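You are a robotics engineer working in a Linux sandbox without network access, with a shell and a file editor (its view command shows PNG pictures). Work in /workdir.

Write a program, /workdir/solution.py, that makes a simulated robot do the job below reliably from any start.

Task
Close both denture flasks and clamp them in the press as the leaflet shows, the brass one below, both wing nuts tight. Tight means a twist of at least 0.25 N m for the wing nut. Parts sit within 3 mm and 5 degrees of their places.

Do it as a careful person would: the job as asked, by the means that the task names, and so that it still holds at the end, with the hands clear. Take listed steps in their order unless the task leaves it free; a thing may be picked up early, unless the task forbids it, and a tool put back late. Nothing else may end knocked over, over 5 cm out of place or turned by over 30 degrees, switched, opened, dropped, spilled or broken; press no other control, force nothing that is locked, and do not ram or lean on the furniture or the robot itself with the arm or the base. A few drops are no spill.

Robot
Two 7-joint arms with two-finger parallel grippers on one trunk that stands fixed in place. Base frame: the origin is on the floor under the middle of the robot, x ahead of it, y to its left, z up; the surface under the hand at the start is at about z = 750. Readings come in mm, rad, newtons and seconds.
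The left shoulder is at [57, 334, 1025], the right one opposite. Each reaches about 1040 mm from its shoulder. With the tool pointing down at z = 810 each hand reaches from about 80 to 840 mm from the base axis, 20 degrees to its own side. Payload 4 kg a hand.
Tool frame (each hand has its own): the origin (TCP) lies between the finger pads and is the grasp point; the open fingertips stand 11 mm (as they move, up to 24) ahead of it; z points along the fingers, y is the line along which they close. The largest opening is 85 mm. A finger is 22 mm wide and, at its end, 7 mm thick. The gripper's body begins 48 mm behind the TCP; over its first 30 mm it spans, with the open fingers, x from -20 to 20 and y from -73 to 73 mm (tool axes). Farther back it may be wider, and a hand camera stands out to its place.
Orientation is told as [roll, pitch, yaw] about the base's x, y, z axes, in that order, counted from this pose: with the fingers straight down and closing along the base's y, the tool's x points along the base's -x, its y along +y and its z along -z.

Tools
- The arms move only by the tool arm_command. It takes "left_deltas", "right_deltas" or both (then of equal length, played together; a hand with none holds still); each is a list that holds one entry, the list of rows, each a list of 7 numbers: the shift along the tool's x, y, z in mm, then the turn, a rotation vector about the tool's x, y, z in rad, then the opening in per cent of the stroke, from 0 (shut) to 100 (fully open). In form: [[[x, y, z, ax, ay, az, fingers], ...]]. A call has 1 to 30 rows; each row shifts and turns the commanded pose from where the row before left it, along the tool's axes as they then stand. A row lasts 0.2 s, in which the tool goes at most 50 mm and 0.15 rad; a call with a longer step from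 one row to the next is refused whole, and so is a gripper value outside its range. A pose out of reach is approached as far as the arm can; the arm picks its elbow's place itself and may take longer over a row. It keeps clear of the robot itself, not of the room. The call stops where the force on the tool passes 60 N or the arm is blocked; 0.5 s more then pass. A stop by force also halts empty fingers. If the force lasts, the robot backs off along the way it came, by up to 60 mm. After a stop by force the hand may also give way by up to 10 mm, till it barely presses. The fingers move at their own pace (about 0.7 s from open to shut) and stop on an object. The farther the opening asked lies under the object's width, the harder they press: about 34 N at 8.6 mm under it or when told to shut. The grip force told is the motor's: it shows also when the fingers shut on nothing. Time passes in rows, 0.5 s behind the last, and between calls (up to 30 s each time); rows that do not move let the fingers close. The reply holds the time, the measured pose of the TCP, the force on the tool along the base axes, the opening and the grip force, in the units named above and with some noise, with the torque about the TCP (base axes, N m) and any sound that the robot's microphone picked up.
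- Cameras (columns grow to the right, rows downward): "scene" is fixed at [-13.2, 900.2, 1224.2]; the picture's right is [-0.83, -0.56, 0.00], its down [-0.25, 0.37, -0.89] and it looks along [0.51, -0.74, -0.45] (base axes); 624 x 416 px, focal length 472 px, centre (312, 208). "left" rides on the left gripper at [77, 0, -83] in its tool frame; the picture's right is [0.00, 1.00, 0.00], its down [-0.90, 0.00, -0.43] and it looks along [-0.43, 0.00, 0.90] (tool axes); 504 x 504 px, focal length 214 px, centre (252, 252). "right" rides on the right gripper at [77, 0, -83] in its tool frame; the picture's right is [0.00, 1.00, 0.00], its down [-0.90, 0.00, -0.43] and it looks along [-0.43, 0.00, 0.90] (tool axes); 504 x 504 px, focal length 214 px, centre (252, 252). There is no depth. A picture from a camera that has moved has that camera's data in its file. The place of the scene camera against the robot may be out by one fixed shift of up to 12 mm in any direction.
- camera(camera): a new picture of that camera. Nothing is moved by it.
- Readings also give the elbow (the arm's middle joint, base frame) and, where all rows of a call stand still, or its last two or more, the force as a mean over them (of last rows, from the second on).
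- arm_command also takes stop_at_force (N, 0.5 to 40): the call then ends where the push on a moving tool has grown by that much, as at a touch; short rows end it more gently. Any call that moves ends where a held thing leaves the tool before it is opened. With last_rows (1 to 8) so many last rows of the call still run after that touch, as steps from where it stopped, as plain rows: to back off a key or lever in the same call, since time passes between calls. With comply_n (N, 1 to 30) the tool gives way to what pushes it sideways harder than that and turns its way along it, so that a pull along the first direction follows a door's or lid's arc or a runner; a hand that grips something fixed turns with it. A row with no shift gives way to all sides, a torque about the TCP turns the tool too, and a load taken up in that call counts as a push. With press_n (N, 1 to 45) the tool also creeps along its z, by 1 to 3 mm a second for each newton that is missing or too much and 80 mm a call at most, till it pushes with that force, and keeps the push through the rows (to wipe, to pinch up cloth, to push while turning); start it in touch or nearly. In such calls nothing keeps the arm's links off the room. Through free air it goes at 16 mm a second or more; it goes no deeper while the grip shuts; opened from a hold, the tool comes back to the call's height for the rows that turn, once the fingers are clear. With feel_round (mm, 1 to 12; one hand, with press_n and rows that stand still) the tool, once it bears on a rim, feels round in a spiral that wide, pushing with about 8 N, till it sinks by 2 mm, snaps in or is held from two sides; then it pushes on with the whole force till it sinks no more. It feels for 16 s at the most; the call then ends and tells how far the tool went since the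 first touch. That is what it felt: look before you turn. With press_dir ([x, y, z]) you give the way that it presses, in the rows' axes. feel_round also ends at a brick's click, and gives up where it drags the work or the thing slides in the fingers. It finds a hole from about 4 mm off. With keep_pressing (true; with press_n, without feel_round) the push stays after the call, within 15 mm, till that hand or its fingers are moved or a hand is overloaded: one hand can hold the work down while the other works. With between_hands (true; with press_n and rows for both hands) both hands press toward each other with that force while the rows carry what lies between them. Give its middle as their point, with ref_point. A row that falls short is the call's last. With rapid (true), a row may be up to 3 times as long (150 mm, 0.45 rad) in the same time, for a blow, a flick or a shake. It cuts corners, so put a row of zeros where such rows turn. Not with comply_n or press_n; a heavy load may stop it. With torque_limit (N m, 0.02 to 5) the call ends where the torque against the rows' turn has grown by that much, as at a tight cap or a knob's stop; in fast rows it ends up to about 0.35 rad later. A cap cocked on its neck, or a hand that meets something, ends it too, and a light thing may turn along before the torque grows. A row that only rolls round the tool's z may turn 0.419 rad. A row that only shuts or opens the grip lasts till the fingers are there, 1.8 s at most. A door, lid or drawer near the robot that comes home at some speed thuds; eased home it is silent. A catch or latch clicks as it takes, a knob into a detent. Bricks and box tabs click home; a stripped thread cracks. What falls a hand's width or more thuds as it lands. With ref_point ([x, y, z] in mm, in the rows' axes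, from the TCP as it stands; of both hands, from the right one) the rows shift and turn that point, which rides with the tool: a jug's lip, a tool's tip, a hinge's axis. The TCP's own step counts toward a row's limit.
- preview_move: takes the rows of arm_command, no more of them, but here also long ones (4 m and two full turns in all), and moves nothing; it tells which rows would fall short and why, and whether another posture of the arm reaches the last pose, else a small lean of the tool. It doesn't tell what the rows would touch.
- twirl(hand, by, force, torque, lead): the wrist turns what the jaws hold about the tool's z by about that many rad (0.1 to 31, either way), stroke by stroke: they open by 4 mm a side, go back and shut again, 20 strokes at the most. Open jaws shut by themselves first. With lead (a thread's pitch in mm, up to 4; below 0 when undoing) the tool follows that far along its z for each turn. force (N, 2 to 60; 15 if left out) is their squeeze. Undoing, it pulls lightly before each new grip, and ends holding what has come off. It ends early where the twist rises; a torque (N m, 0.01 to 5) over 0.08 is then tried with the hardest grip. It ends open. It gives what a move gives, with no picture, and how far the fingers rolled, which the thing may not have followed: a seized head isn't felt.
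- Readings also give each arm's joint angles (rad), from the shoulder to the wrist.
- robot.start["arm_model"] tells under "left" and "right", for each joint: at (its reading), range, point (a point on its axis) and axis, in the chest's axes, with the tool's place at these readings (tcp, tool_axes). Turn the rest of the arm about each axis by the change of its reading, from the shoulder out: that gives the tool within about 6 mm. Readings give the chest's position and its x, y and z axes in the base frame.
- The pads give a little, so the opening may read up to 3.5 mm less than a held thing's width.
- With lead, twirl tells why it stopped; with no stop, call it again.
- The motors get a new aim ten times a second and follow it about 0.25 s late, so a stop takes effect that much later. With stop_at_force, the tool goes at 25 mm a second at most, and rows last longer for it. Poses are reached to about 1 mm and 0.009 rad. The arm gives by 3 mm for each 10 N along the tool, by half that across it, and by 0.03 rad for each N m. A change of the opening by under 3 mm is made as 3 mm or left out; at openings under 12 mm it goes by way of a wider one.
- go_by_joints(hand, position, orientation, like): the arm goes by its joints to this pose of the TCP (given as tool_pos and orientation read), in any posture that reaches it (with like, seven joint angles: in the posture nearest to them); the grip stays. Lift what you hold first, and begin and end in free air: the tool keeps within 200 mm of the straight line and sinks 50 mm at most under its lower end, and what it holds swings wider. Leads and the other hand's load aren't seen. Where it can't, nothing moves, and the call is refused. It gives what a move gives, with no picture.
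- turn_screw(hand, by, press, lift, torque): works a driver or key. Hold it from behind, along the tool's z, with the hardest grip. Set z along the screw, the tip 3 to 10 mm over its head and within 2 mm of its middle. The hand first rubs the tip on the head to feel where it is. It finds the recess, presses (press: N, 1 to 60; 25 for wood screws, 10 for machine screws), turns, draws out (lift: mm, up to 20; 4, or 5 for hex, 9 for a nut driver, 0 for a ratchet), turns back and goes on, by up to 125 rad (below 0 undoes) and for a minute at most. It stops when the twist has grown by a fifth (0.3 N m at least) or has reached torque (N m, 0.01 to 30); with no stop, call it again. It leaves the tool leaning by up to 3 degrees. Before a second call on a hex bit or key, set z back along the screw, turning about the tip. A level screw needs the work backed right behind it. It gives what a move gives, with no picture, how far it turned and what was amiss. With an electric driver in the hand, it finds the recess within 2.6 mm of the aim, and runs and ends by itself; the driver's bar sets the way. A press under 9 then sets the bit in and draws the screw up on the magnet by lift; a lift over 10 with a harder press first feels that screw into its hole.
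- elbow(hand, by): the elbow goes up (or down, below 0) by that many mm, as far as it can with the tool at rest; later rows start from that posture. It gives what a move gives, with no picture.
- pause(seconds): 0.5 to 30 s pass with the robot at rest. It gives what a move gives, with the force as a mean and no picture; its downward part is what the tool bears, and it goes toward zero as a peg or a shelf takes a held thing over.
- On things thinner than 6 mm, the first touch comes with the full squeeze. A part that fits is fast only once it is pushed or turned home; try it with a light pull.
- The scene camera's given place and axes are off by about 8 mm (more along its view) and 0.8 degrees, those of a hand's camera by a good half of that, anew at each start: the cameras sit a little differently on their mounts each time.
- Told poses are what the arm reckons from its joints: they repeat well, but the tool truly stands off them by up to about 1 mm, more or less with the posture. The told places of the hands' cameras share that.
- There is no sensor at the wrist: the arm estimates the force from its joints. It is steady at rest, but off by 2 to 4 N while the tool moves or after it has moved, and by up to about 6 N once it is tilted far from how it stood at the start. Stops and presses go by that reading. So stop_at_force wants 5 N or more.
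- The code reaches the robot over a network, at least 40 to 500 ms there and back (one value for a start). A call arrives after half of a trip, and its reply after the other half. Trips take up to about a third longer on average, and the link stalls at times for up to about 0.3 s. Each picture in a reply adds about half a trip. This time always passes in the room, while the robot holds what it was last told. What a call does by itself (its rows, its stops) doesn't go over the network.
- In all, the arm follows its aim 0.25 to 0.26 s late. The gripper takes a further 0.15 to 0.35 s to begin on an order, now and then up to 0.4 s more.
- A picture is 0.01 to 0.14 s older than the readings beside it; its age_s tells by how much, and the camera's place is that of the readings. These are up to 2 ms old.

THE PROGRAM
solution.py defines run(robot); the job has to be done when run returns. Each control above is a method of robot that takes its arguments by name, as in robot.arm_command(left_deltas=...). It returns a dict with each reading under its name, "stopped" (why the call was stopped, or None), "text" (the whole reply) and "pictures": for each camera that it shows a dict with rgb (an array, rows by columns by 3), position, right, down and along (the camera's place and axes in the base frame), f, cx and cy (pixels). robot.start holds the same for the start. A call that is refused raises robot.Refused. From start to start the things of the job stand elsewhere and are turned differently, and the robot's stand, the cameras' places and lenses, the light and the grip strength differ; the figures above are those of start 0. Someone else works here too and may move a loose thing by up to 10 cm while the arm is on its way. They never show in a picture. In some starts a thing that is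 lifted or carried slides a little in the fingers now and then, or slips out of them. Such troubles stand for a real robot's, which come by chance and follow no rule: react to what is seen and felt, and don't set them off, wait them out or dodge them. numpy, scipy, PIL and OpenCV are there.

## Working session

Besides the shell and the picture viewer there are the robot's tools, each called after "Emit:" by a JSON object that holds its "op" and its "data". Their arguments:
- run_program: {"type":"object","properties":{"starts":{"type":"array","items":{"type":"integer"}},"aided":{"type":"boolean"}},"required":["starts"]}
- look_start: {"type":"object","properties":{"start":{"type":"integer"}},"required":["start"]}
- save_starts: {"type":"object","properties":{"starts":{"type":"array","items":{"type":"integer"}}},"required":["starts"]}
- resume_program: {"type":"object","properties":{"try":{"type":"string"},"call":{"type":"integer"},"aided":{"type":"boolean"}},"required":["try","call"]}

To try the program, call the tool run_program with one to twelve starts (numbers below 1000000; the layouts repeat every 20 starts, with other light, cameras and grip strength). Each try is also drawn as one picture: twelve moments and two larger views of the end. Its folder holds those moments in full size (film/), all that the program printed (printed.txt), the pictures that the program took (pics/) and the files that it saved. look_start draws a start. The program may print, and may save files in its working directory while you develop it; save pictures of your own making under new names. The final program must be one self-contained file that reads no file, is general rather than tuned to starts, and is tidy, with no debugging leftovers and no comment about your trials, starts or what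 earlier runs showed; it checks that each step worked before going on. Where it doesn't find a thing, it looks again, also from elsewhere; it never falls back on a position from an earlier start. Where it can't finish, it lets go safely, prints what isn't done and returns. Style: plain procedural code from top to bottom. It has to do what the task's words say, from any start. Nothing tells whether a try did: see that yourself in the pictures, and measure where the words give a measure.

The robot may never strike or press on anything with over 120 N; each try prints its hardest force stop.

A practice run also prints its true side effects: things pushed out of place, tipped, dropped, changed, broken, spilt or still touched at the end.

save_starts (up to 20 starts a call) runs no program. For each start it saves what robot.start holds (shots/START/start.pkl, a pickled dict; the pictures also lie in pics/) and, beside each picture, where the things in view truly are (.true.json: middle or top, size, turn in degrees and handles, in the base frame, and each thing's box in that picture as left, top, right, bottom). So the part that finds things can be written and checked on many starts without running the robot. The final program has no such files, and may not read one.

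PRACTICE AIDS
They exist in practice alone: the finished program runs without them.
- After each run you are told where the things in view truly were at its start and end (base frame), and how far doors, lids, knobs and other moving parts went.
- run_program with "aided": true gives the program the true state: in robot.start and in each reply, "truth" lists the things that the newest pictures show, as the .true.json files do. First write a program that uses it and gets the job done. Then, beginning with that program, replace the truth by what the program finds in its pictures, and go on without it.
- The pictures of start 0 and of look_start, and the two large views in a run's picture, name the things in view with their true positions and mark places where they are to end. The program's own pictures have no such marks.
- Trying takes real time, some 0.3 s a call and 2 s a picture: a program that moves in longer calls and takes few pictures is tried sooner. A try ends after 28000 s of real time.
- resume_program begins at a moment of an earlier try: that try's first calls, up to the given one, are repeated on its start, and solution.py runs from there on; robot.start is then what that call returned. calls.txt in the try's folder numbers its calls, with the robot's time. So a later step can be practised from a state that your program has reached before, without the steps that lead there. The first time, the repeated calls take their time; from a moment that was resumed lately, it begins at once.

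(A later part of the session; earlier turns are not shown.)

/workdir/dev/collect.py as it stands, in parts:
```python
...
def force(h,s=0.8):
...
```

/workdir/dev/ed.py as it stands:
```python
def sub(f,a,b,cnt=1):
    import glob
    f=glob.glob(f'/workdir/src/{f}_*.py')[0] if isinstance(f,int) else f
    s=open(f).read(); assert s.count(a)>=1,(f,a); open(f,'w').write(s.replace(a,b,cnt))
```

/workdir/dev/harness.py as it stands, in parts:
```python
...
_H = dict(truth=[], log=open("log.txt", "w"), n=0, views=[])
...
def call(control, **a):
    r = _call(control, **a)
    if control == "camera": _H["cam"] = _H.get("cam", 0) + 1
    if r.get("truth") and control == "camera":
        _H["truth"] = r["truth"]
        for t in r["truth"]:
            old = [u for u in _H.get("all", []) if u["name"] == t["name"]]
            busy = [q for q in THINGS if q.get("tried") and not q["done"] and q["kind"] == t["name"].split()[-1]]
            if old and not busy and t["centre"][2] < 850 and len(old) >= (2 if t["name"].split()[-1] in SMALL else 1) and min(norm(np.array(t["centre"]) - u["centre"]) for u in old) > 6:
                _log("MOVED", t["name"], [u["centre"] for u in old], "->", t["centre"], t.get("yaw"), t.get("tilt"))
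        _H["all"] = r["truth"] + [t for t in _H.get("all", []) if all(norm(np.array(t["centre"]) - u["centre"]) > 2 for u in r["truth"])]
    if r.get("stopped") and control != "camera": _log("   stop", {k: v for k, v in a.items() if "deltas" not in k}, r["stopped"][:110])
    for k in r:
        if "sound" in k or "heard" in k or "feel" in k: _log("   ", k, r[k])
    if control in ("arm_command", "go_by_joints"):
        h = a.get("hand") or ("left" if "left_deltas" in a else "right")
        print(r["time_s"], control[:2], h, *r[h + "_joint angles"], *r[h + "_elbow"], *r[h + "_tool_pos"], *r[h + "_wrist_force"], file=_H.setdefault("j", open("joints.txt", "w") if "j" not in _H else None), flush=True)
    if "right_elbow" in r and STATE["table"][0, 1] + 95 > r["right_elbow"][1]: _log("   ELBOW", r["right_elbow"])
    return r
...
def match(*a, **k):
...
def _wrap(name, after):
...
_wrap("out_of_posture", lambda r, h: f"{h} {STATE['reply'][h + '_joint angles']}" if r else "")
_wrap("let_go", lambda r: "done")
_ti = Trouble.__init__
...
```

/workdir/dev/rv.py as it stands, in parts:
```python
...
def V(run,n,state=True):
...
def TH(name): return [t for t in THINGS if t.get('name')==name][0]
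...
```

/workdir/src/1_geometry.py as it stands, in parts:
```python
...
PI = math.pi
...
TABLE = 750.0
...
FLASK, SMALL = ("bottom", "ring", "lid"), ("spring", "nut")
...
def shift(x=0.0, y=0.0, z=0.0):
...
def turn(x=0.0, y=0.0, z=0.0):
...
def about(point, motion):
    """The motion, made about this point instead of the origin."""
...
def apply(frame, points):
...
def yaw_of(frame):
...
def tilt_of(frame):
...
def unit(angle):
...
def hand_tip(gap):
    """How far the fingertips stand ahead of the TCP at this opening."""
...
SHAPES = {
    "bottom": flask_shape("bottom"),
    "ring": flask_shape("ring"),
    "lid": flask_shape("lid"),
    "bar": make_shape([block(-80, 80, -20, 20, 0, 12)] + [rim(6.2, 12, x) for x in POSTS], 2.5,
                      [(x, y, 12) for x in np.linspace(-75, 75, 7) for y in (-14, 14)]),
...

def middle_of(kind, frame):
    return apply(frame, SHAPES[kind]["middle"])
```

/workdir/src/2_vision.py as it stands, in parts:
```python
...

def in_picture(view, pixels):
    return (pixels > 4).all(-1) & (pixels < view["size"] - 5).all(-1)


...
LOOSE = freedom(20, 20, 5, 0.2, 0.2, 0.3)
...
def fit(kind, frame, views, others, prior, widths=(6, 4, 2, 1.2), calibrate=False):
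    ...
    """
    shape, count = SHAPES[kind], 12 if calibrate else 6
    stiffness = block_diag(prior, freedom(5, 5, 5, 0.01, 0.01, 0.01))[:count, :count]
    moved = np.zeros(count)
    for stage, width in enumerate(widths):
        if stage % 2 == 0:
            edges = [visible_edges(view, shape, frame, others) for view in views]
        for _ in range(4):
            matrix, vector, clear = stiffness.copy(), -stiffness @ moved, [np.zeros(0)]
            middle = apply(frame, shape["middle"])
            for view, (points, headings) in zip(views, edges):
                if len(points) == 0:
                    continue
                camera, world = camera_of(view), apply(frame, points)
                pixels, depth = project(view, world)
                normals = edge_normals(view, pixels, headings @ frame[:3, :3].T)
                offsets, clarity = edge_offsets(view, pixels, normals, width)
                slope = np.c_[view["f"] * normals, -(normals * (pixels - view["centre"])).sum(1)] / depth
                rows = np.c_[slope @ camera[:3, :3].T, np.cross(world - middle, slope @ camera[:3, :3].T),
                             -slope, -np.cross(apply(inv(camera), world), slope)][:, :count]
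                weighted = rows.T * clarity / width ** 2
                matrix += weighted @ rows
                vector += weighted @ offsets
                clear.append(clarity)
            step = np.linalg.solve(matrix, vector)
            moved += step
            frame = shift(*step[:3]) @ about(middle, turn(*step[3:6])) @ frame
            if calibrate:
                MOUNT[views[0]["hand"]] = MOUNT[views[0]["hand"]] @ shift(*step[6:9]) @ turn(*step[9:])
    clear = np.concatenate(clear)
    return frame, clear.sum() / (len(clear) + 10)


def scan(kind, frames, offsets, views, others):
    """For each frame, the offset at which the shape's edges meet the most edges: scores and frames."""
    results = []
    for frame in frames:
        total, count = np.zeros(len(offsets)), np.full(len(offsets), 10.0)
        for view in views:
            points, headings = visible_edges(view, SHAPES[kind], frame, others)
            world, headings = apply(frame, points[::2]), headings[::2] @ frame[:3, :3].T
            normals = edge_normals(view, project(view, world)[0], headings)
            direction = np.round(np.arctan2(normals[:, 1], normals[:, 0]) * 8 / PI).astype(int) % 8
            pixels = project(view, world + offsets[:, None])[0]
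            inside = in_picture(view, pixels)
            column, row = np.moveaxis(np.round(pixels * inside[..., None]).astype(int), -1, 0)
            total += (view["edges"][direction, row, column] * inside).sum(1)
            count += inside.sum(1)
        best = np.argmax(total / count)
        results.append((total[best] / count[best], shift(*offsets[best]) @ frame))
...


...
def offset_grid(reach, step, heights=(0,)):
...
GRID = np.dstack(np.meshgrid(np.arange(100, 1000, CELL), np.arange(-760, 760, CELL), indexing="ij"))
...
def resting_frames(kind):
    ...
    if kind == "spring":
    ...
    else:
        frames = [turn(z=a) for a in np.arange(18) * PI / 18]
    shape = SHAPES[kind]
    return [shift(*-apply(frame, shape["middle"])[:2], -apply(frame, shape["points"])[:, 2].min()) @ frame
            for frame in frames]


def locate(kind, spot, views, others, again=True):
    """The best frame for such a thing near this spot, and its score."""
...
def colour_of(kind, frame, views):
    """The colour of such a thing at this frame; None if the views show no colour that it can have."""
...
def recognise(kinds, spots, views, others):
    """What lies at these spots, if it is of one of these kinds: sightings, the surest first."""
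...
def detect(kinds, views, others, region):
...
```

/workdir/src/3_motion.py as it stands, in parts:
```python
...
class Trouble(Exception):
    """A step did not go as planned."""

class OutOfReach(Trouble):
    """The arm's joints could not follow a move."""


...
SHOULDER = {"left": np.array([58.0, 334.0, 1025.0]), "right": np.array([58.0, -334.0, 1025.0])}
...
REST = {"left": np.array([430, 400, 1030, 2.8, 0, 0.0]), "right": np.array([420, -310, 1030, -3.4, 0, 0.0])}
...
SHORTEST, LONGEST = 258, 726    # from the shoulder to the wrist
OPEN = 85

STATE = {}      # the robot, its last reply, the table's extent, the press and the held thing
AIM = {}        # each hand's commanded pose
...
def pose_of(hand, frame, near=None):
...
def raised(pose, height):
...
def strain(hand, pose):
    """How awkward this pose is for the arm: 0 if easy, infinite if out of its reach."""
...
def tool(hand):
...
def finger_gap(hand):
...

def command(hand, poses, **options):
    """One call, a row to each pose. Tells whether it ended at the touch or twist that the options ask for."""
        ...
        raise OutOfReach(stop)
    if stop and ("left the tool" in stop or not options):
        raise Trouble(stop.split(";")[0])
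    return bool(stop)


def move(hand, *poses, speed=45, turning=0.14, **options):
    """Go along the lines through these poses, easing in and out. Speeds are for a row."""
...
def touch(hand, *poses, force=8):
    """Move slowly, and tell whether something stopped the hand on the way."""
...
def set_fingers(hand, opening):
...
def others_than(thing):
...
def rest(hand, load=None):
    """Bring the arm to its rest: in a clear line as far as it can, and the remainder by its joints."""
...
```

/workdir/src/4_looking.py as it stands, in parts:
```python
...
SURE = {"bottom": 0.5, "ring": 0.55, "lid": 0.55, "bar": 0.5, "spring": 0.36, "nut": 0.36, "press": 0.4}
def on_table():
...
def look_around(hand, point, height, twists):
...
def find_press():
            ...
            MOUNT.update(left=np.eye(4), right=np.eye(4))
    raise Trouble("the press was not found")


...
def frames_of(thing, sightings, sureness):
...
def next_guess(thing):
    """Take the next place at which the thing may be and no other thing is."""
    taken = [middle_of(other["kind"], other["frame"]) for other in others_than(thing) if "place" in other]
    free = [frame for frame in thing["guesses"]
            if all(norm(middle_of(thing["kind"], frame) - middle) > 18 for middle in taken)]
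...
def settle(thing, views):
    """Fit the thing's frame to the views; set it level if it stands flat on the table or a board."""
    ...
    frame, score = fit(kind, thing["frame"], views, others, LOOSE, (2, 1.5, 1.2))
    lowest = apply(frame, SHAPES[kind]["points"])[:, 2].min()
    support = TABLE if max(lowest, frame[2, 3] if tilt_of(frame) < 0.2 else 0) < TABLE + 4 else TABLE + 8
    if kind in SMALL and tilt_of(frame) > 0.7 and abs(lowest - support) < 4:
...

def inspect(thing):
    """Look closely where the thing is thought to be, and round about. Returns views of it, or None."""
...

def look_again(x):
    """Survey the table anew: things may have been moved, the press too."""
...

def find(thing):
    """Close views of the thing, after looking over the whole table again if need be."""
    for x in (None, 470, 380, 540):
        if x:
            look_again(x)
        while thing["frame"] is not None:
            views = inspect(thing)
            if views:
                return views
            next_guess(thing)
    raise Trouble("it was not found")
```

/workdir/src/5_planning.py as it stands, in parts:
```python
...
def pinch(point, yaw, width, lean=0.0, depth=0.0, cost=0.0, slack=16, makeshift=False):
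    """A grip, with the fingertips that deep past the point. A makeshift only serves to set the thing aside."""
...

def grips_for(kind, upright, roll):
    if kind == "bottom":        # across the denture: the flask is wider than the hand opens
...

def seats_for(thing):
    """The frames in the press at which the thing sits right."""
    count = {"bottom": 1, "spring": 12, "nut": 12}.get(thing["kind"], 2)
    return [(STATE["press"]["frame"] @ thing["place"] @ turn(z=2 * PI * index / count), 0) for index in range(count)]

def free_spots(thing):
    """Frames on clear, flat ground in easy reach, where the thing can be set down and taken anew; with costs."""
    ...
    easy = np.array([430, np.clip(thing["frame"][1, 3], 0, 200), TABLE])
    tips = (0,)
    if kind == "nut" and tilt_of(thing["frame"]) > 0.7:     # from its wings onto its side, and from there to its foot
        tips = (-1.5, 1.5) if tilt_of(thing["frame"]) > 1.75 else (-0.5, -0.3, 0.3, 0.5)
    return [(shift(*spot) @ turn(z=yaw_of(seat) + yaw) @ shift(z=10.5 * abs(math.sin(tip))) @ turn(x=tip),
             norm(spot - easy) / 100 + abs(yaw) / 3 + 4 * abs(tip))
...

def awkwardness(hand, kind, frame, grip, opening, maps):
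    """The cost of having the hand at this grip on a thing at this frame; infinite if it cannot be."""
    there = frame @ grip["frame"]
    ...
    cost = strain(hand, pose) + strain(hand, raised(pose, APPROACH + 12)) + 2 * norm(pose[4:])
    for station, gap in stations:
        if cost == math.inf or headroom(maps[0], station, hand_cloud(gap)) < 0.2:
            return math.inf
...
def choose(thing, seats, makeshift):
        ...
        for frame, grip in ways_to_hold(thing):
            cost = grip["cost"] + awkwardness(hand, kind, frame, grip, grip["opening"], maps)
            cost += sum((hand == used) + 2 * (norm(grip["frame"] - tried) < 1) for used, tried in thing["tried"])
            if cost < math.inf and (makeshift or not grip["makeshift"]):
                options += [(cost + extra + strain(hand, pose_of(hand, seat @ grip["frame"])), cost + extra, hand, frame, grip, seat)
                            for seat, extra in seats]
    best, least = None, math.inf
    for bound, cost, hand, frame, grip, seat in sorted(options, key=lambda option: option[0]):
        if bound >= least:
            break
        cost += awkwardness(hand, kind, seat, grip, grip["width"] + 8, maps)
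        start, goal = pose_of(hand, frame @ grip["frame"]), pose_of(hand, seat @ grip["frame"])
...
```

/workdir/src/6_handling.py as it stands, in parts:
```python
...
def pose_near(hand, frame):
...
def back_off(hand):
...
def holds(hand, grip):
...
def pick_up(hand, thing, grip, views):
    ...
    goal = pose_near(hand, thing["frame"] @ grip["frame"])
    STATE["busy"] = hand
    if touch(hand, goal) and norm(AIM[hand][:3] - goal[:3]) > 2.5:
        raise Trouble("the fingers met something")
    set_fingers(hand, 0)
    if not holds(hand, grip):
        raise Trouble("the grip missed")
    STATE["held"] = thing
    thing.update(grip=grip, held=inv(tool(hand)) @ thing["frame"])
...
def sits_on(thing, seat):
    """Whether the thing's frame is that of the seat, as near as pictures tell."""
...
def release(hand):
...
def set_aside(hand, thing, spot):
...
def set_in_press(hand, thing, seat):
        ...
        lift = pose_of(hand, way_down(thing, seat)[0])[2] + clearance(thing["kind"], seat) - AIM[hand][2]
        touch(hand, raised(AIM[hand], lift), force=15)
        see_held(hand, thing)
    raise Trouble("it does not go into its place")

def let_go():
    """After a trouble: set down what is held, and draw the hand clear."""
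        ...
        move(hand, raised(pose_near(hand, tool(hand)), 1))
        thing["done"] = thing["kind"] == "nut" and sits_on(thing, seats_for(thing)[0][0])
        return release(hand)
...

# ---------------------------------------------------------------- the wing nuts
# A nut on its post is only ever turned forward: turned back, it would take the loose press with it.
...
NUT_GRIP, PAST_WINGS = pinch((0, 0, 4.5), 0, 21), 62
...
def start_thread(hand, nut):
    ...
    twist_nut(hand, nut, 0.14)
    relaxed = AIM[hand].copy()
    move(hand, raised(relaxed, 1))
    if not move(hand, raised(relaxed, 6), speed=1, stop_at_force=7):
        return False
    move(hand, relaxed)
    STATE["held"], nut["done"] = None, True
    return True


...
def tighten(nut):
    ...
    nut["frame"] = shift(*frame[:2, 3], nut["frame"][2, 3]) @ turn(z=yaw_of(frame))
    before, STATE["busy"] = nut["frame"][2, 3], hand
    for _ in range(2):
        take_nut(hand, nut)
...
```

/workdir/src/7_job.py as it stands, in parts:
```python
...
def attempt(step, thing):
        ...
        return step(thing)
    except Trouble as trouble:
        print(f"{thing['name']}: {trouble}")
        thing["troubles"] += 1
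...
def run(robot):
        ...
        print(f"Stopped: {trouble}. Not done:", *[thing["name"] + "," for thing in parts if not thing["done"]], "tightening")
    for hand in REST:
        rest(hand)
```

View /workdir/view/a.png

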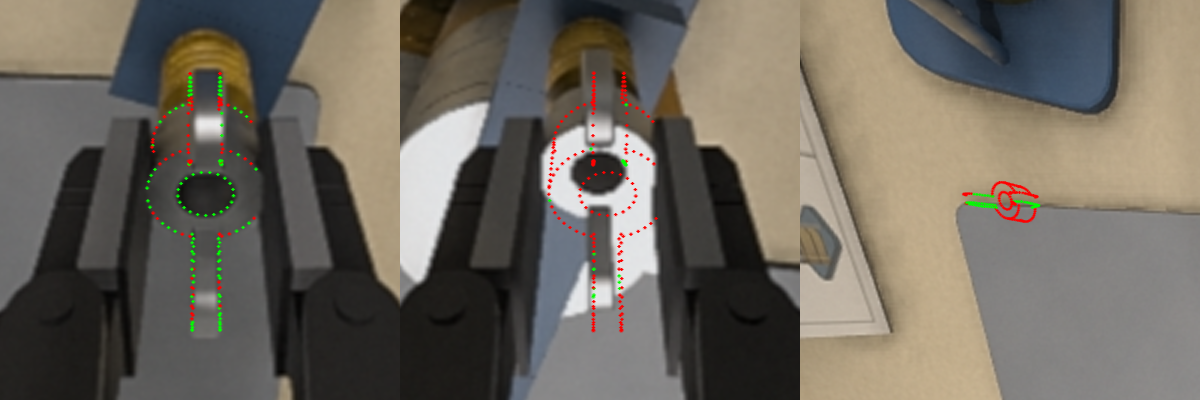

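```bash
cd /workdir
python3 - <<'E'
exec(open('dev/ed.py').read())
# score
sub(2,'''            matrix, vector, clear = stiffness.copy(), -stiffness @ moved, [np.zeros(0)]
''','''            matrix, vector = stiffness.copy(), -stiffness @ moved
            clear, total = np.zeros(4), np.full(4, 2.5)
''')
sub(2,'''                clear.append(clarity)
''','''                direction = direction_of(normals, 4)
                clear, total = clear + np.bincount(direction, clarity, 4), total + np.bincount(direction, minlength=4)
''')
sub(2,'''    clear = np.concatenate(clear)
    return frame, clear.sum() / (len(clear) + 10)
''','''    if kind in SMALL:           # one long edge must not pass for a small thing
        return frame, np.sqrt(clear / total).mean() ** 2
    return frame, clear.sum() / total.sum()
''')
sub(2,'''            direction = np.round(np.arctan2(normals[:, 1], normals[:, 0]) * 8 / PI).astype(int) % 8
''','''            direction = direction_of(normals, 8)
''')
sub(2,'''def in_picture(''','''def direction_of(normals, count):
    return np.round(np.arctan2(normals[:, 1], normals[:, 0]) * count / PI).astype(int) % count


def in_picture(''')
# grips
s=open('src/5_planning.py').read()
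a=s.index('def grips_for'); b=s.index('def seats_for')
s=s[:a]+'''def leaning(grip, lean, makeshift):
    """The grip with the fingers leaning about their closing line, and no lower than before."""
    tip = (0, 0, hand_tip(grip["width"]))
    return dict(grip, frame=shift(z=11 * abs(math.sin(lean))) @ grip["frame"] @ about(tip, turn(y=lean)),
                cost=grip["cost"] + 7 * abs(lean), makeshift=grip["makeshift"] or makeshift)


def upright_grips(kind):
    if kind == "bottom":        # across the denture: the flask is wider than the hand opens
        return [pinch((3.4 * side, 2.7, 25), PI / 2 + side * 0.67 + half, 60.5) for side in (-1, 1) for half in HALVES]
    if kind == "ring":          # between an ear's end and the inside, or else by the wall
        ears = [pinch((0, 50 * side, z), half, 24, cost=z / 10) for side in (-1, 1) for z in (4, 11) for half in HALVES]
        return ears + [pinch((*(41.5 * unit(a + PI / 2)), 11), a + half, 5, cost=5)
                       for a in (-0.55, 0.55, PI - 0.55, PI + 0.55) for half in HALVES]
    if kind == "lid":           # across an ear, with the lid on the camera's side
        return [pinch((0, 55.5 * side, z), side * PI / 2, 18, cost=z - slack / 20, slack=slack)
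                for side in (-1, 1) for z in (0.6, 2.5) for slack in (16, 10)]
    if kind == "bar":
        return [pinch((x, 0, z), half, 40, cost=abs(x) / 5 + z / 4, makeshift=z > 8 or abs(x) > 10)
                for x in (0, -10, 10, -22, 22) for z in (1.5, 4, 8.5, 9.3) for half in HALVES]
    if kind == "spring":
        return [pinch((0, 0, z), yaw, 20.5, cost=z / 8) for z in (6, 10) for yaw in np.arange(12) * PI / 6]
    return [pinch((0, 0, z), half, 21, cost=z / 8) for z in (4.5, 8) for half in HALVES]    # the hub, beside the wings


def lying_grips(kind, roll):
    """Grips that close level. The fingers slant, so that the thing can be stood up."""
    if kind == "spring":
        return [pinch((0, 0, 11), PI / 2 + half, 20.5, side * lean, depth, cost=-depth / 4, makeshift=lean > 1)
                for half in HALVES for side in (-1, 1) for lean in (0.7, 0.8, 0.9, 1.2, 1.5) for depth in (0, 3, 6)]
    return [pinch((0, 0, 14), roll + PI / 2 + half, 48, side * lean, depth, cost=-depth, makeshift=True)
            for half in HALVES for side in (-1, 1) for lean in (1.1, 1.3, 1.55, 1.9, 2.05) for depth in (4, 5.5, 7)]


def is_lying(thing):
    return thing["kind"] in SMALL and tilt_of(thing["frame"]) > 0.7


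def ways_to_hold(thing):
    """The thing's frame, and any other that describes it as well, each with its grips."""
    kind, frame = thing["kind"], thing["frame"]
    if not is_lying(thing):
        allowed = 0.3 if kind in ("bar", "spring") else 0
        return [(frame, leaning(grip, lean, abs(lean) > allowed))
                for grip in upright_grips(kind) for lean in (0, -0.3, 0.3, -0.55, 0.55)]
    roll = math.atan2(-frame[2, 0], frame[2, 1])    # the turn about its own axis that brings its x level
    frames = [frame] if kind == "nut" else [frame @ turn(z=roll) @ about((0, 0, 11), turn(x=half)) for half in HALVES]
    return [(frame, grip) for frame in frames for grip in lying_grips(kind, roll)]


'''+s[b:]
open('src/5_planning.py','w').write(s)
sub(5,'''    tips = (0,)
    if kind == "nut" and tilt_of(thing["frame"]) > 0.7:     # from its wings onto its side, and from there to its foot
        tips = (-1.5, 1.5) if tilt_of(thing["frame"]) > 1.75 else (-0.5, -0.3, 0.3, 0.5)
''','''    tips = (0,)
    if is_lying(thing):         # stood up if that can be done, else laid on its side; a nut rights itself from a slant
        tips = (-1.5, 1.5, 0) if kind == "spring" else (-1.5, 1.5, -0.5, -0.3, 0.3, 0.5)
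''')
sub(5,'''            cost = grip["cost"] + awkwardness(hand, kind, frame, grip, grip["opening"], maps)
''','''            if grip["makeshift"] and not makeshift:
                continue
            cost = grip["cost"] + awkwardness(hand, kind, frame, grip, grip["opening"], maps)
''')
sub(5,'''            if cost < math.inf and (makeshift or not grip["makeshift"]):
                options += [(cost + extra + strain(hand, pose_of(hand, seat @ grip["frame"])), cost + extra, hand, frame, grip, seat)
                            for seat, extra in seats]
    best, least = None, math.inf
    for bound, cost, hand, frame, grip, seat in sorted(options, key=lambda option: option[0]):
        if bound >= least:
            break
''','''            options += [(cost + extra, hand, frame, grip, seat) for seat, extra in seats if cost < math.inf]
    best, least = None, math.inf
    for cost, hand, frame, grip, seat in sorted(options, key=lambda option: option[0]):
        if cost >= least:
            break
''')
sub(5,'''    for station, gap in stations:
        if cost == math.inf or''','''    for station, gap in stations:
        if cost > limit or''')
sub(5,'def awkwardness(hand, kind, frame, grip, opening, maps):\n    """The cost of having the hand at this grip on a thing at this frame; infinite if it cannot be."""','def awkwardness(hand, kind, frame, grip, opening, maps, limit=99):\n    """The cost of having the hand at this grip on a thing at this frame; infinite if over the limit or impossible."""')
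sub(5,'grip["width"] + 8, maps)','grip["width"] + 8, maps, min(least - cost, 99))')
# finding
s=open('src/4_looking.py').read()
a=s.index('def inspect'); b=s.index('def look_again')
s=s[:a]+'''def seat_of(thing):
    return STATE["press"]["frame"] @ thing["place"]


def see_in_press(thing, views):
    """Whether the views show the thing on or just over its seat."""
    kind, seat = thing["kind"], seat_of(thing)
    frames = [seat @ turn(z=yaw) for yaw in {"nut": np.arange(12) * PI / 12, "spring": (0,)}.get(kind, (-0.2, 0, 0.2))]
    frame, score = match(kind, frames + [thing["frame"]], offset_grid(12, 3, (0, 4, 8)), views, others_than(thing), LOOSE)
    seen = score > SURE[kind] and frame[2, 3] > seat[2, 3] - 2.5 and colour_of(kind, frame, views) == thing["colour"]
    thing["frame"] = frame if seen else thing["frame"]
    return seen


def inspect(thing):
    """Look closely where the thing is thought to be, and round about. Returns views of it, or None."""
    kind, others = thing["kind"], others_than(thing)
    kinds = FLASK if kind in FLASK else (kind,)
    for _ in range(3):
        middle = middle_of(kind, thing["frame"])
        hand = min(SHOULDER, key=lambda side: norm(middle - SHOULDER[side]) - 100 * (side == "left"))
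        views = look_around(hand, middle, max(middle[2] + 75, TABLE + 95), (-0.7, 0.7))
        if norm(thing["frame"][:3, 3] - seat_of(thing)[:3, 3]) < 40 and see_in_press(thing, views):
            return views
        around = on_table() & (norm(GRID - middle[:2], axis=2) < 170)
        frames = (frames_of(thing, recognise(kinds, [middle[:2]], views, others), 1)
                  or frames_of(thing, detect(kinds, views, others, around), 0.8))
        if not frames:
            return None
        thing["frame"] = frames[0]
        if norm(middle_of(kind, frames[0]) - middle) < 25:
            return views if settle(thing, views) > SURE[kind] and lowest_point(kind, thing["frame"]) > TABLE - 4 else None
    return None


'''+s[b:]
s=s[:s.index('def find(thing)')]+'''def find(thing):
    """Close views of the thing, after looking over the whole table again if need be."""
    for x in (None, 470, 380, 540):
        if x:
            look_again(x)
        thing["guesses"].append(seat_of(thing))
        while thing["frame"] is not None or thing["guesses"]:
            views = thing["frame"] is not None and inspect(thing)
            if views:
                return views
            next_guess(thing)
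    raise NotFound(f"the {thing['name']} was not found")
'''
s=s.replace('''    taken = [middle_of(other["kind"], other["frame"]) for other in others_than(thing) if "place" in other]
''','''    taken = [middle_of(other["kind"], other["frame"]) for other in others_than(thing) if other.get("done") is False]
''')
s=s.replace('''    lowest = apply(frame, SHAPES[kind]["points"])[:, 2].min()
''','''    lowest = lowest_point(kind, frame)
''')
open('src/4_looking.py','w').write(s)
sub(1,'''def middle_of(kind''','''def lowest_point(kind, frame):
    return apply(frame, SHAPES[kind]["points"])[:, 2].min()


def middle_of(kind''')
sub(2,'''    shape = SHAPES[kind]
    return [shift(*-apply(frame, shape["middle"])[:2], -apply(frame, shape["points"])[:, 2].min()) @ frame
            for frame in frames]''','''    return [shift(*-middle_of(kind, frame)[:2], -lowest_point(kind, frame)) @ frame for frame in frames]''')
sub(5,'''    return [(STATE["press"]["frame"] @ thing["place"] @ turn(z=2 * PI * index / count), 0) for index in range(count)]''','''    return [(seat_of(thing) @ turn(z=2 * PI * index / count), 0) for index in range(count)]''')
for n in (5,6,7): sub(n,'seats_for(thing)[0][0]','seat_of(thing)',9)
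sub(3,'''class OutOfReach(''','''class NotFound(Exception):
    """Something that the job needs is nowhere to be seen."""


class OutOfReach(''')
sub(4,'raise Trouble("the press was not found")','raise NotFound("the press was not found")')
sub(3,'''    if stop and ("left the tool" in stop or not options):
''','''    if stop and "left the tool" in stop:
        lose(hand)
    if stop and not options:
''')
sub(3,'''def command(hand''','''def lose(hand):
    """Note that the held thing has fallen: it is to be sought under the hand, or on its seat if that is nearer."""
    thing, STATE["held"] = STATE["held"], None
    if thing:
        last = middle_of(thing["kind"], tool(hand) @ thing["held"])
        spots = shift(*last[:2], TABLE), STATE["press"]["frame"] @ thing["place"]
        thing["frame"], *thing["guesses"] = sorted(spots, key=lambda spot: norm(spot[:2, 3] - last[:2]) - 25 * (spot[2, 3] > TABLE))
    raise Trouble("it has slipped out of the fingers")


def command(hand''')
sub(6,'''    if not holds(hand, grip):
        raise Trouble("it has slipped from the grip")
''','''    if finger_gap(hand) < 2:
        lose(hand)
    if not holds(hand, grip):
        raise Trouble("it has shifted in the fingers")
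''')
s=open('src/6_handling.py').read()
a=s.index('def let_go'); b=s.index('# ---------------------------------------------------------------- the wing nuts')
s=s[:a]+'''def is_fast(hand):
    """Pull lightly, and tell whether the held thing stays behind."""
    start = pose_near(hand, tool(hand))
    move(hand, raised(start, 3.5))
    pull = AIM[hand][2] - tool(hand)[2, 3] - GIVE * STATE["reply"][hand + "_wrist_force"][2]
    move(hand, start)
    return pull > 3.2


def put_down(hand, thing):
    """Set the held thing down where it can be taken again, unless it is fast where it is."""
    if not is_fast(hand):
        spots = sorted(free_spots(thing), key=lambda spot: spot[1] + strain(hand, pose_of(hand, spot[0] @ thing["grip"]["frame"])))
        for spot, _ in spots[:3]:
            with contextlib.suppress(Trouble):
                return STATE["held"] and set_aside(hand, thing, spot)
        touch(hand, raised(AIM[hand], TABLE - 3 - lowest_point(thing["kind"], tool(hand) @ thing["held"])))
    release(hand)


def let_go():
    """After a trouble: set down what is held, and draw the hand clear."""
    hand = STATE["busy"]
    with contextlib.suppress(Trouble):
        if STATE["held"]:
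            put_down(hand, STATE["held"])
    with contextlib.suppress(Trouble):
        if STATE["busy"]:
            STATE.update(held=None, busy=None)
            set_fingers(hand, max(STATE["opening"], min(round(finger_gap(hand)) + 8, OPEN)))
            back_off(hand)


'''+s[b:]
s=s.replace('''    relaxed = AIM[hand].copy()
    move(hand, raised(relaxed, 1))
    if not move(hand, raised(relaxed, 6), speed=1, stop_at_force=7):
        return False
    move(hand, relaxed)
    STATE["held"], nut["done"] = None, True
    return True
''','''    if is_fast(hand):
        STATE["held"], nut["done"] = None, True
    return nut["done"]
''')
s=s.replace('''        touch(hand, raised(AIM[hand], lift), force=15)
''','''        if touch(hand, raised(AIM[hand], lift), force=10):
            raise Trouble("it is stuck")
''')
s=s.replace('''    STATE["busy"] = hand
    if touch''','''    STATE.update(busy=hand, opening=grip["opening"])
    if touch''')
s=s.replace('''    before, STATE["busy"] = nut["frame"][2, 3], hand
''','''    before = nut["frame"][2, 3]
    STATE.update(busy=hand, opening=PAST_WINGS)
''')
open('src/6_handling.py','w').write(s)
sub(3,'OPEN = 85\n','OPEN = 85\nGIVE = 0.3                      # of the arm along the tool, in mm for each newton\n')
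s=open('src/7_job.py').read()
s=s.replace('''    if kind == "nut" or not sits_on(thing, seat_of(thing)):
''','''    if not sits_on(thing, seat_of(thing)):
''')
s=s.replace('''    thing.update(done=True, frame=seat_of(thing))
''','''    thing.update(done=True, frame=seat_of(thing) @ turn(z=(kind == "nut") * yaw_of(inv(seat_of(thing)) @ thing["frame"])))
''')
s=s.replace('''    except Trouble as trouble:
        print(f"Stopped''','''    except (Trouble, NotFound) as trouble:
        print(f"Stopped''')
s=s.replace('''    for hand in REST:
        rest(hand)
''','''    for hand in REST:
        with contextlib.suppress(Trouble):
            rest(hand)
''')
open('src/7_job.py','w').write(s)
sub('dev/harness.py','''_wrap("let_go"''','''_wrap("is_fast", lambda r, h: f"{r} {_H['pull']}")
_wrap("see_in_press", lambda r, t, v: f"{r} m{_H['mscore']:.2f}")
_wrap("let_go"''')
sub('dev/harness.py','''    if control == "camera": _H''','''    if control == "arm_command":
        h = "left" if "left_deltas" in a else "right"; _H["pull"], _H["last"] = _H.get("last"), (r[h + "_tool_pos"][2], r[h + "_wrist_force"][2]); _H["pull"] = (_H["pull"] or ())[:2] + _H["last"]
    if control == "camera": _H''')
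E
cat > dev/scores.py <<'E'
exec(open('/workdir/dev/rv.py').read())
import re
for run in sys.argv[1:]:
  for d in sorted(glob.glob(f'/workdir/runs/{run}_*')):
    r=d.split('/')[-1]; out=[]
    for m in list(re.finditer(r'== (\w+ (?:nut|spring)) v(\d+) (\w+) s([\d.]+).*err\[ *(\S+)',open(d+'/log.txt').read()))[:7]:
        n=int(m[2]); vs=[V(r,n-1),V(r,n)]; t=TH(m[1]); k=t['kind']
        sp=middle_of(k,t['frame'])[:2]; t['frame'],s=locate(k,sp,vs,others_than(t)); s2=settle(t,vs)
        c=middle_of(k,t['frame']); e=min(norm(c-q['centre']) for q in vs[1]['truth'] if k in q['name']) if any(k in q['name'] for q in vs[1]['truth']) else 99
        out.append(f"{k[0]}{m[4]}>{s:.2f}/{s2:.2f}{'' if e<5 else '!%d'%e}")
    print(r,*out,flush=True)
E
python3 dev/scores.py 033 035
```

```text
033_start21 s0.77>0.78/0.78 s0.50>0.36/0.34 s0.54>0.46/0.44
033_start22 s0.78>0.80/0.80 s0.52>0.38/0.39 n0.62>0.64/0.63 n0.55>0.55/0.54
033_start26 s0.73>0.75/0.74 s0.70>0.73/0.72 s0.68>0.71/0.71 n0.51>0.50/0.52 n0.41>0.53/0.53 n0.46>0.50/0.46
033_start7 s0.67>0.70/0.68 s0.81>0.83/0.82 n0.49>0.49/0.49 n0.50>0.53/0.52
035_start21 s0.76>0.78/0.77 s0.49>0.33/0.41 s0.47>0.32/0.34 n0.58>0.61/0.60 n0.57>0.62/0.59
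035_start25 s0.81>0.84/0.83 s0.75>0.79/0.78 n0.59>0.59/0.59 n0.54>0.55/0.54 n0.56>0.58/0.58 n0.25>0.25/0.25!224 n0.42>0.22/0.29!197
035_start29 s0.77>0.81/0.81 s0.79>0.79/0.81 n0.57>0.56/0.57 n0.61>0.64/0.62
035_start36
035_start38 s0.78>0.80/0.80 s0.75>0.77/0.77 n0.55>0.57/0.55 n0.52>0.51/0.51 n0.56>0.57/0.58
035_start7 s0.80>0.80/0.80 s0.71>0.72/0.71 n0.51>0.53/0.51 n0.52>0.54/0.53
```

```bash
cd /workdir; wc -l src/*.py; cat dev/build.sh; cat src/1_*.py
```

```text
  247 src/1_geometry.py
  359 src/2_vision.py
  282 src/3_motion.py
  193 src/4_looking.py
  144 src/5_planning.py
  276 src/6_handling.py
   94 src/7_job.py
 1595 total
#!/bin/bash
cd /workdir; cat src/[0-9]*.py "$@" > solution.py; python3 -c "import ast;ast.parse(open('solution.py').read())"; wc -l solution.py
"""Close both denture flasks and clamp them in the press.

The leaflet's order: brass bottom, ring and lid, alloy bottom, ring and lid, the bar, two springs,
two wing nuts. Things are found by fitting their outlines to the hand cameras' pictures.
Lengths are in mm, angles in rad. A frame is a 4 x 4 matrix in the base frame.
"""
import contextlib
import functools
import math

import cv2
import numpy as np
from numpy.linalg import inv, norm
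from scipy.linalg import block_diag
from scipy.spatial.transform import Rotation

PI = math.pi
HALVES = (0, PI)
TABLE = 750.0
POSTS, POST_HEIGHT, BASE_HEIGHT = (-66.0, 66.0), 186.0, 16.0
HEIGHT = {"bottom": 24.0, "ring": 28.0, "lid": 10.0, "bar": 12.0, "spring": 22.0, "nut": 26.0}
FLASK, SMALL = ("bottom", "ring", "lid"), ("spring", "nut")


# ---------------------------------------------------------------- frames

def shift(x=0.0, y=0.0, z=0.0):
    frame = np.eye(4)
    frame[:3, 3] = x, y, z
    return frame


def turn(x=0.0, y=0.0, z=0.0):
    frame = np.eye(4)
    frame[:3, :3] = cv2.Rodrigues(np.array([x, y, z], float))[0]
    return frame


def about(point, motion):
    """The motion, made about this point instead of the origin."""
    return shift(*point) @ motion @ shift(*-np.asarray(point, float))


def apply(frame, points):
    return np.asarray(points, float) @ frame[:3, :3].T + frame[:3, 3]


def rotation_vector(frame):
    return Rotation.from_matrix(frame[:3, :3]).as_rotvec()


def yaw_of(frame):
    return math.atan2(frame[1, 0], frame[0, 0])


def tilt_of(frame):
    return math.acos(np.clip(frame[2, 2], -1, 1))


def wrap(angle, period=2 * PI):
    return (angle + period / 2) % period - period / 2


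def unit(angle):
    return np.stack([np.cos(angle), np.sin(angle)], -1)


# ---------------------------------------------------------------- shapes
# A shape is a set of convex prisms. It has their faces (to tell what is hidden or would be
# touched), points along their edges (to match with pictures) and its upright cylinders.

FACES = 26
SIDEWAYS = turn(x=PI / 2)
EDGEWAYS = SIDEWAYS @ turn(y=PI / 2)


def prism(corners, low, high, frame=np.eye(4), sharp=True, edges=True):
    return dict(corners=np.array(corners, float), low=low, high=high, frame=frame,
                sharp=sharp, edges=edges, solid=True)


def block(x0, x1, y0, y1, low, high):
    return prism([(x0, y0), (x1, y0), (x1, y1), (x0, y1)], low, high)


def plate(half_x, half_y, radius, high):
    corners = [np.sign(unit(quarter + PI / 4)) * (half_x - radius, half_y - radius) + radius * unit(quarter + a)
               for quarter in np.arange(4) * PI / 2 for a in np.linspace(0, PI / 2, 6)]
    return prism(corners, 0, high, sharp=False)


def cylinder(radius, low, high, x=0.0, y=0.0):
    part = prism((x, y) + radius * unit(np.arange(24) * PI / 12), low, high, sharp=False)
    return dict(part, circle=(x, y, radius))


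def rim(radius, z, x=0.0, y=0.0):
    """A circle that shows as an edge but bounds no prism: the mouth of a bore."""
    return dict(cylinder(radius, z, z, x, y), solid=False)


def along_line(start, end, spacing):
    count = max(1, round(norm(end - start) / spacing))
    points = start + np.outer((np.arange(count) + 0.5) / count, end - start)
    return points, np.tile((end - start) / norm(end - start), (count, 1))


def prism_faces(part):
    corners = part["corners"]
    sides = np.roll(corners, -1, 0) - corners
    out = np.c_[sides[:, 1], -sides[:, 0]] / norm(sides, axis=1)[:, None]
    out *= np.sign(((corners - corners.mean(0)) * out).sum(1))[:, None]
    faces = np.r_[np.c_[out, np.zeros(len(out)), -(out * corners).sum(1)],
                  [[0, 0, -1, part["low"]], [0, 0, 1, -part["high"]]]]
    return (faces @ inv(part["frame"]))[np.arange(FACES) % len(faces)]


def prism_edges(part, spacing):
    """Points on the prism's edges, the edges' directions, and points just outside its sides."""
    if "circle" in part:
        x, y, radius = part["circle"]
        angles = np.linspace(0, 2 * PI, max(12, round(2 * PI * radius / spacing)), endpoint=False)
        flat, heading = (x, y) + radius * unit(angles), unit(angles + PI / 2)
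    else:
        lines = [along_line(a, b, spacing) for a, b in zip(part["corners"], np.roll(part["corners"], -1, 0))]
        flat, heading = (np.concatenate(column) for column in zip(*lines))
    levels = sorted({part["low"], part["high"]})
    points = [np.c_[flat, np.full(len(flat), z)] for z in levels]
    headings = [np.c_[heading, np.zeros(len(flat))] for _ in levels]
    for corner in part["corners"] if part["sharp"] else []:
        point, direction = along_line(np.r_[corner, part["low"]], np.r_[corner, part["high"]], spacing)
        points.append(point)
        headings.append(direction)
    points, headings = np.concatenate(points), np.concatenate(headings)
    away = points - np.r_[part["corners"].mean(0), 0]
    away[:, 2] = 0
    away -= headings * (away * headings).sum(1)[:, None]
    outside = points + 0.8 * away / norm(away, axis=1)[:, None]
    outside[:, 2] = np.clip(outside[:, 2], part["low"] + 0.3, part["high"] - 0.3)
    return apply(part["frame"], points), headings @ part["frame"][:3, :3].T, apply(part["frame"], outside)


def distance_to(faces, points):
    """How far each point lies outside the prisms; below 0 inside."""
    return (faces[..., :3] @ points.T + faces[..., 3:]).max(1).min(0)


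def make_shape(parts, spacing, probes=((0, 0, 0),)):
    faces = np.array([prism_faces(part) for part in parts if part["solid"]])
    points, headings = [], []
    for part in parts:
        if part["edges"]:
            point, heading, outside = prism_edges(part, spacing)
            free = (distance_to(faces, outside) > 0) | (part["low"] == part["high"])
            points.append(point[free])
            headings.append(heading[free])
    points = np.concatenate(points)
    middle = (points.min(0) + points.max(0)) / 2
    rounds = [(*part["circle"], part["low"], part["high"])
              for part in parts if "circle" in part and part["high"] - part["low"] > 12]
    return dict(faces=faces, points=points, headings=np.concatenate(headings), rounds=rounds, spacing=spacing,
                middle=middle, radius=norm(points - middle, axis=1).max(), probes=np.array(probes, float))


def pins(foot):
    return [dict(cylinder(2.5, foot, foot + 6, 0, y), edges=False) for y in (-53, 53)]


def flask_shape(kind):
    high = HEIGHT[kind]
    parts = [block(-9, 9, side * 42, side * 62, 0, high) for side in (-1, 1)] + pins(high)
    if kind == "ring":
        parts += [dict(cylinder(44, 0, high), solid=False), rim(40, high), rim(40, 0)]
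        parts += [prism([44 * unit(a), 44 * unit(a + PI / 8), 40.5 * unit(a + PI / 8), 40.5 * unit(a)], 0, high,
                        edges=False) for a in np.arange(16) * PI / 8]
    else:
        parts.append(cylinder(43.5, 0, high))
    if kind == "bottom":
        parts.append(rim(38.7, high))
        parts.append(prism([(-27, 23), (-22, -10), (-10, -25), (10, -25), (22, -10), (27, 23)], high, 39, edges=False))
    probes = [(x, y, high) for x in (-5, 5) for y in (-58, -47, 47, 58)]
    probes += [(*(41.5 * unit(a)), high) for a in np.arange(16) * PI / 8]
    return make_shape(parts, 2.5, probes)


def hand_tip(gap):
    """How far the fingertips stand ahead of the TCP at this opening."""
    return math.sqrt(57.15 ** 2 - (gap / 2 - 5.7) ** 2) - 32.73


@functools.lru_cache(None)
def hand_shape(gap):
    inner, tip = gap / 2, hand_tip(gap)
    knuckle_y, knuckle_z = np.interp(gap, (20, 85), (66, 73)), np.interp(gap, (20, 85), (-68, -88))
    parts = [block(-20, 20, -40, 40, -100, -48), cylinder(39, -140, -80), cylinder(45, -330, -140),
             block(-56, -30, -16, 16, -124, -80), block(36, 82, -46, 46, -182, -138),
             prism([(36, -128), (36, -116), (68, -102), (72, -114)], -10, 10, SIDEWAYS),
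             prism([(64, -91), (88, -80), (99, -103), (75, -115)], -16, 16, SIDEWAYS)]
    for side in (-1, 1):
        linkage = [(inner, tip - 39), (inner + 13, tip - 39), (inner + 33, tip - 46), (knuckle_y, knuckle_z),
                   (knuckle_y - 5, knuckle_z - 9), (7, -85), (7, -72)]
        parts += [block(-11, 11, side * inner, side * (inner + 7), tip - 38, tip),
                  block(-8, 8, side * inner, side * (inner + 13), tip - 44, tip - 6),
                  prism(np.array(linkage) * (side, 1), -19, 19, EDGEWAYS)]
    return make_shape(parts, 5)


@functools.lru_cache(None)
def hand_cloud(gap):
    """Points all over the hand's surface."""
    shape = hand_shape(gap)
    across = np.mgrid[-60:101:6, -78:79:6].reshape(2, -1).T
    layers = [np.c_[across, np.full(len(across), z)] for z in np.arange(-330, 25, 6.0)]
    return np.concatenate([shape["points"]] + [layer[abs(distance_to(shape["faces"], layer) + 3) < 3] for layer in layers])


WING = np.array([(8, 3), (10.5, 3.3), (23.5, 10.5), (24.2, 22), (22, 25), (16, 25.4), (8, 14.5)])
GUM = np.array([(x, y, 28) for x in range(-12, 13, 3) for y in np.arange(-30, -11, 1.5)])    # round the front teeth
PAGE = shift(y=3, z=4) @ turn(x=1.11)
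SHAPES = {
    "bottom": flask_shape("bottom"),
    "ring": flask_shape("ring"),
    "lid": flask_shape("lid"),
    "bar": make_shape([block(-80, 80, -20, 20, 0, 12)] + [rim(6.2, 12, x) for x in POSTS], 2.5,
                      [(x, y, 12) for x in np.linspace(-75, 75, 7) for y in (-14, 14)]),
    "spring": make_shape([cylinder(10.2, 0, 22), rim(5.8, 22), rim(5.8, 0)], 1.5,
                         [(*(7 * unit(a)), z) for a in np.arange(4) * PI / 2 for z in (6, 16)]),
    "nut": make_shape([cylinder(10.5, 0, 14), rim(5, 14), rim(5, 0)]
                      + [prism(WING * (side, 1), -2.5, 2.5, SIDEWAYS, sharp=False) for side in (-1, 1)], 1.5,
                      [(x, 0, 18) for x in (-20, -15, 15, 20)] + [(0, y, 14) for y in (-8, 8)]),
    "press": make_shape([dict(plate(82, 64, 23, BASE_HEIGHT), low=2)] + pins(BASE_HEIGHT)
                        + [dict(cylinder(4.75, BASE_HEIGHT, POST_HEIGHT - 0.7, x), edges=False) for x in POSTS]
                        + [rim(4.15, POST_HEIGHT, x) for x in POSTS], 3,
                        [(x, y, BASE_HEIGHT) for x in (-72, -55, 55, 72) for y in (-50, -25, 25, 50)]),
    "board": make_shape([plate(140, 160, 14, 8)], 8),
    "peg": make_shape([cylinder(4.5, 8, 20)], 3),
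    "ridge": make_shape([block(-25, 25, -4, 4, 8, 16)], 3),
    "leaflet": make_shape([prism([(-210, 0), (210, 0), (210, 292), (-210, 292)], -1, 0, PAGE, sharp=False)], 8),
}


def lowest_point(kind, frame):
    return apply(frame, SHAPES[kind]["points"])[:, 2].min()


def middle_of(kind, frame):
    return apply(frame, SHAPES[kind]["middle"])
```

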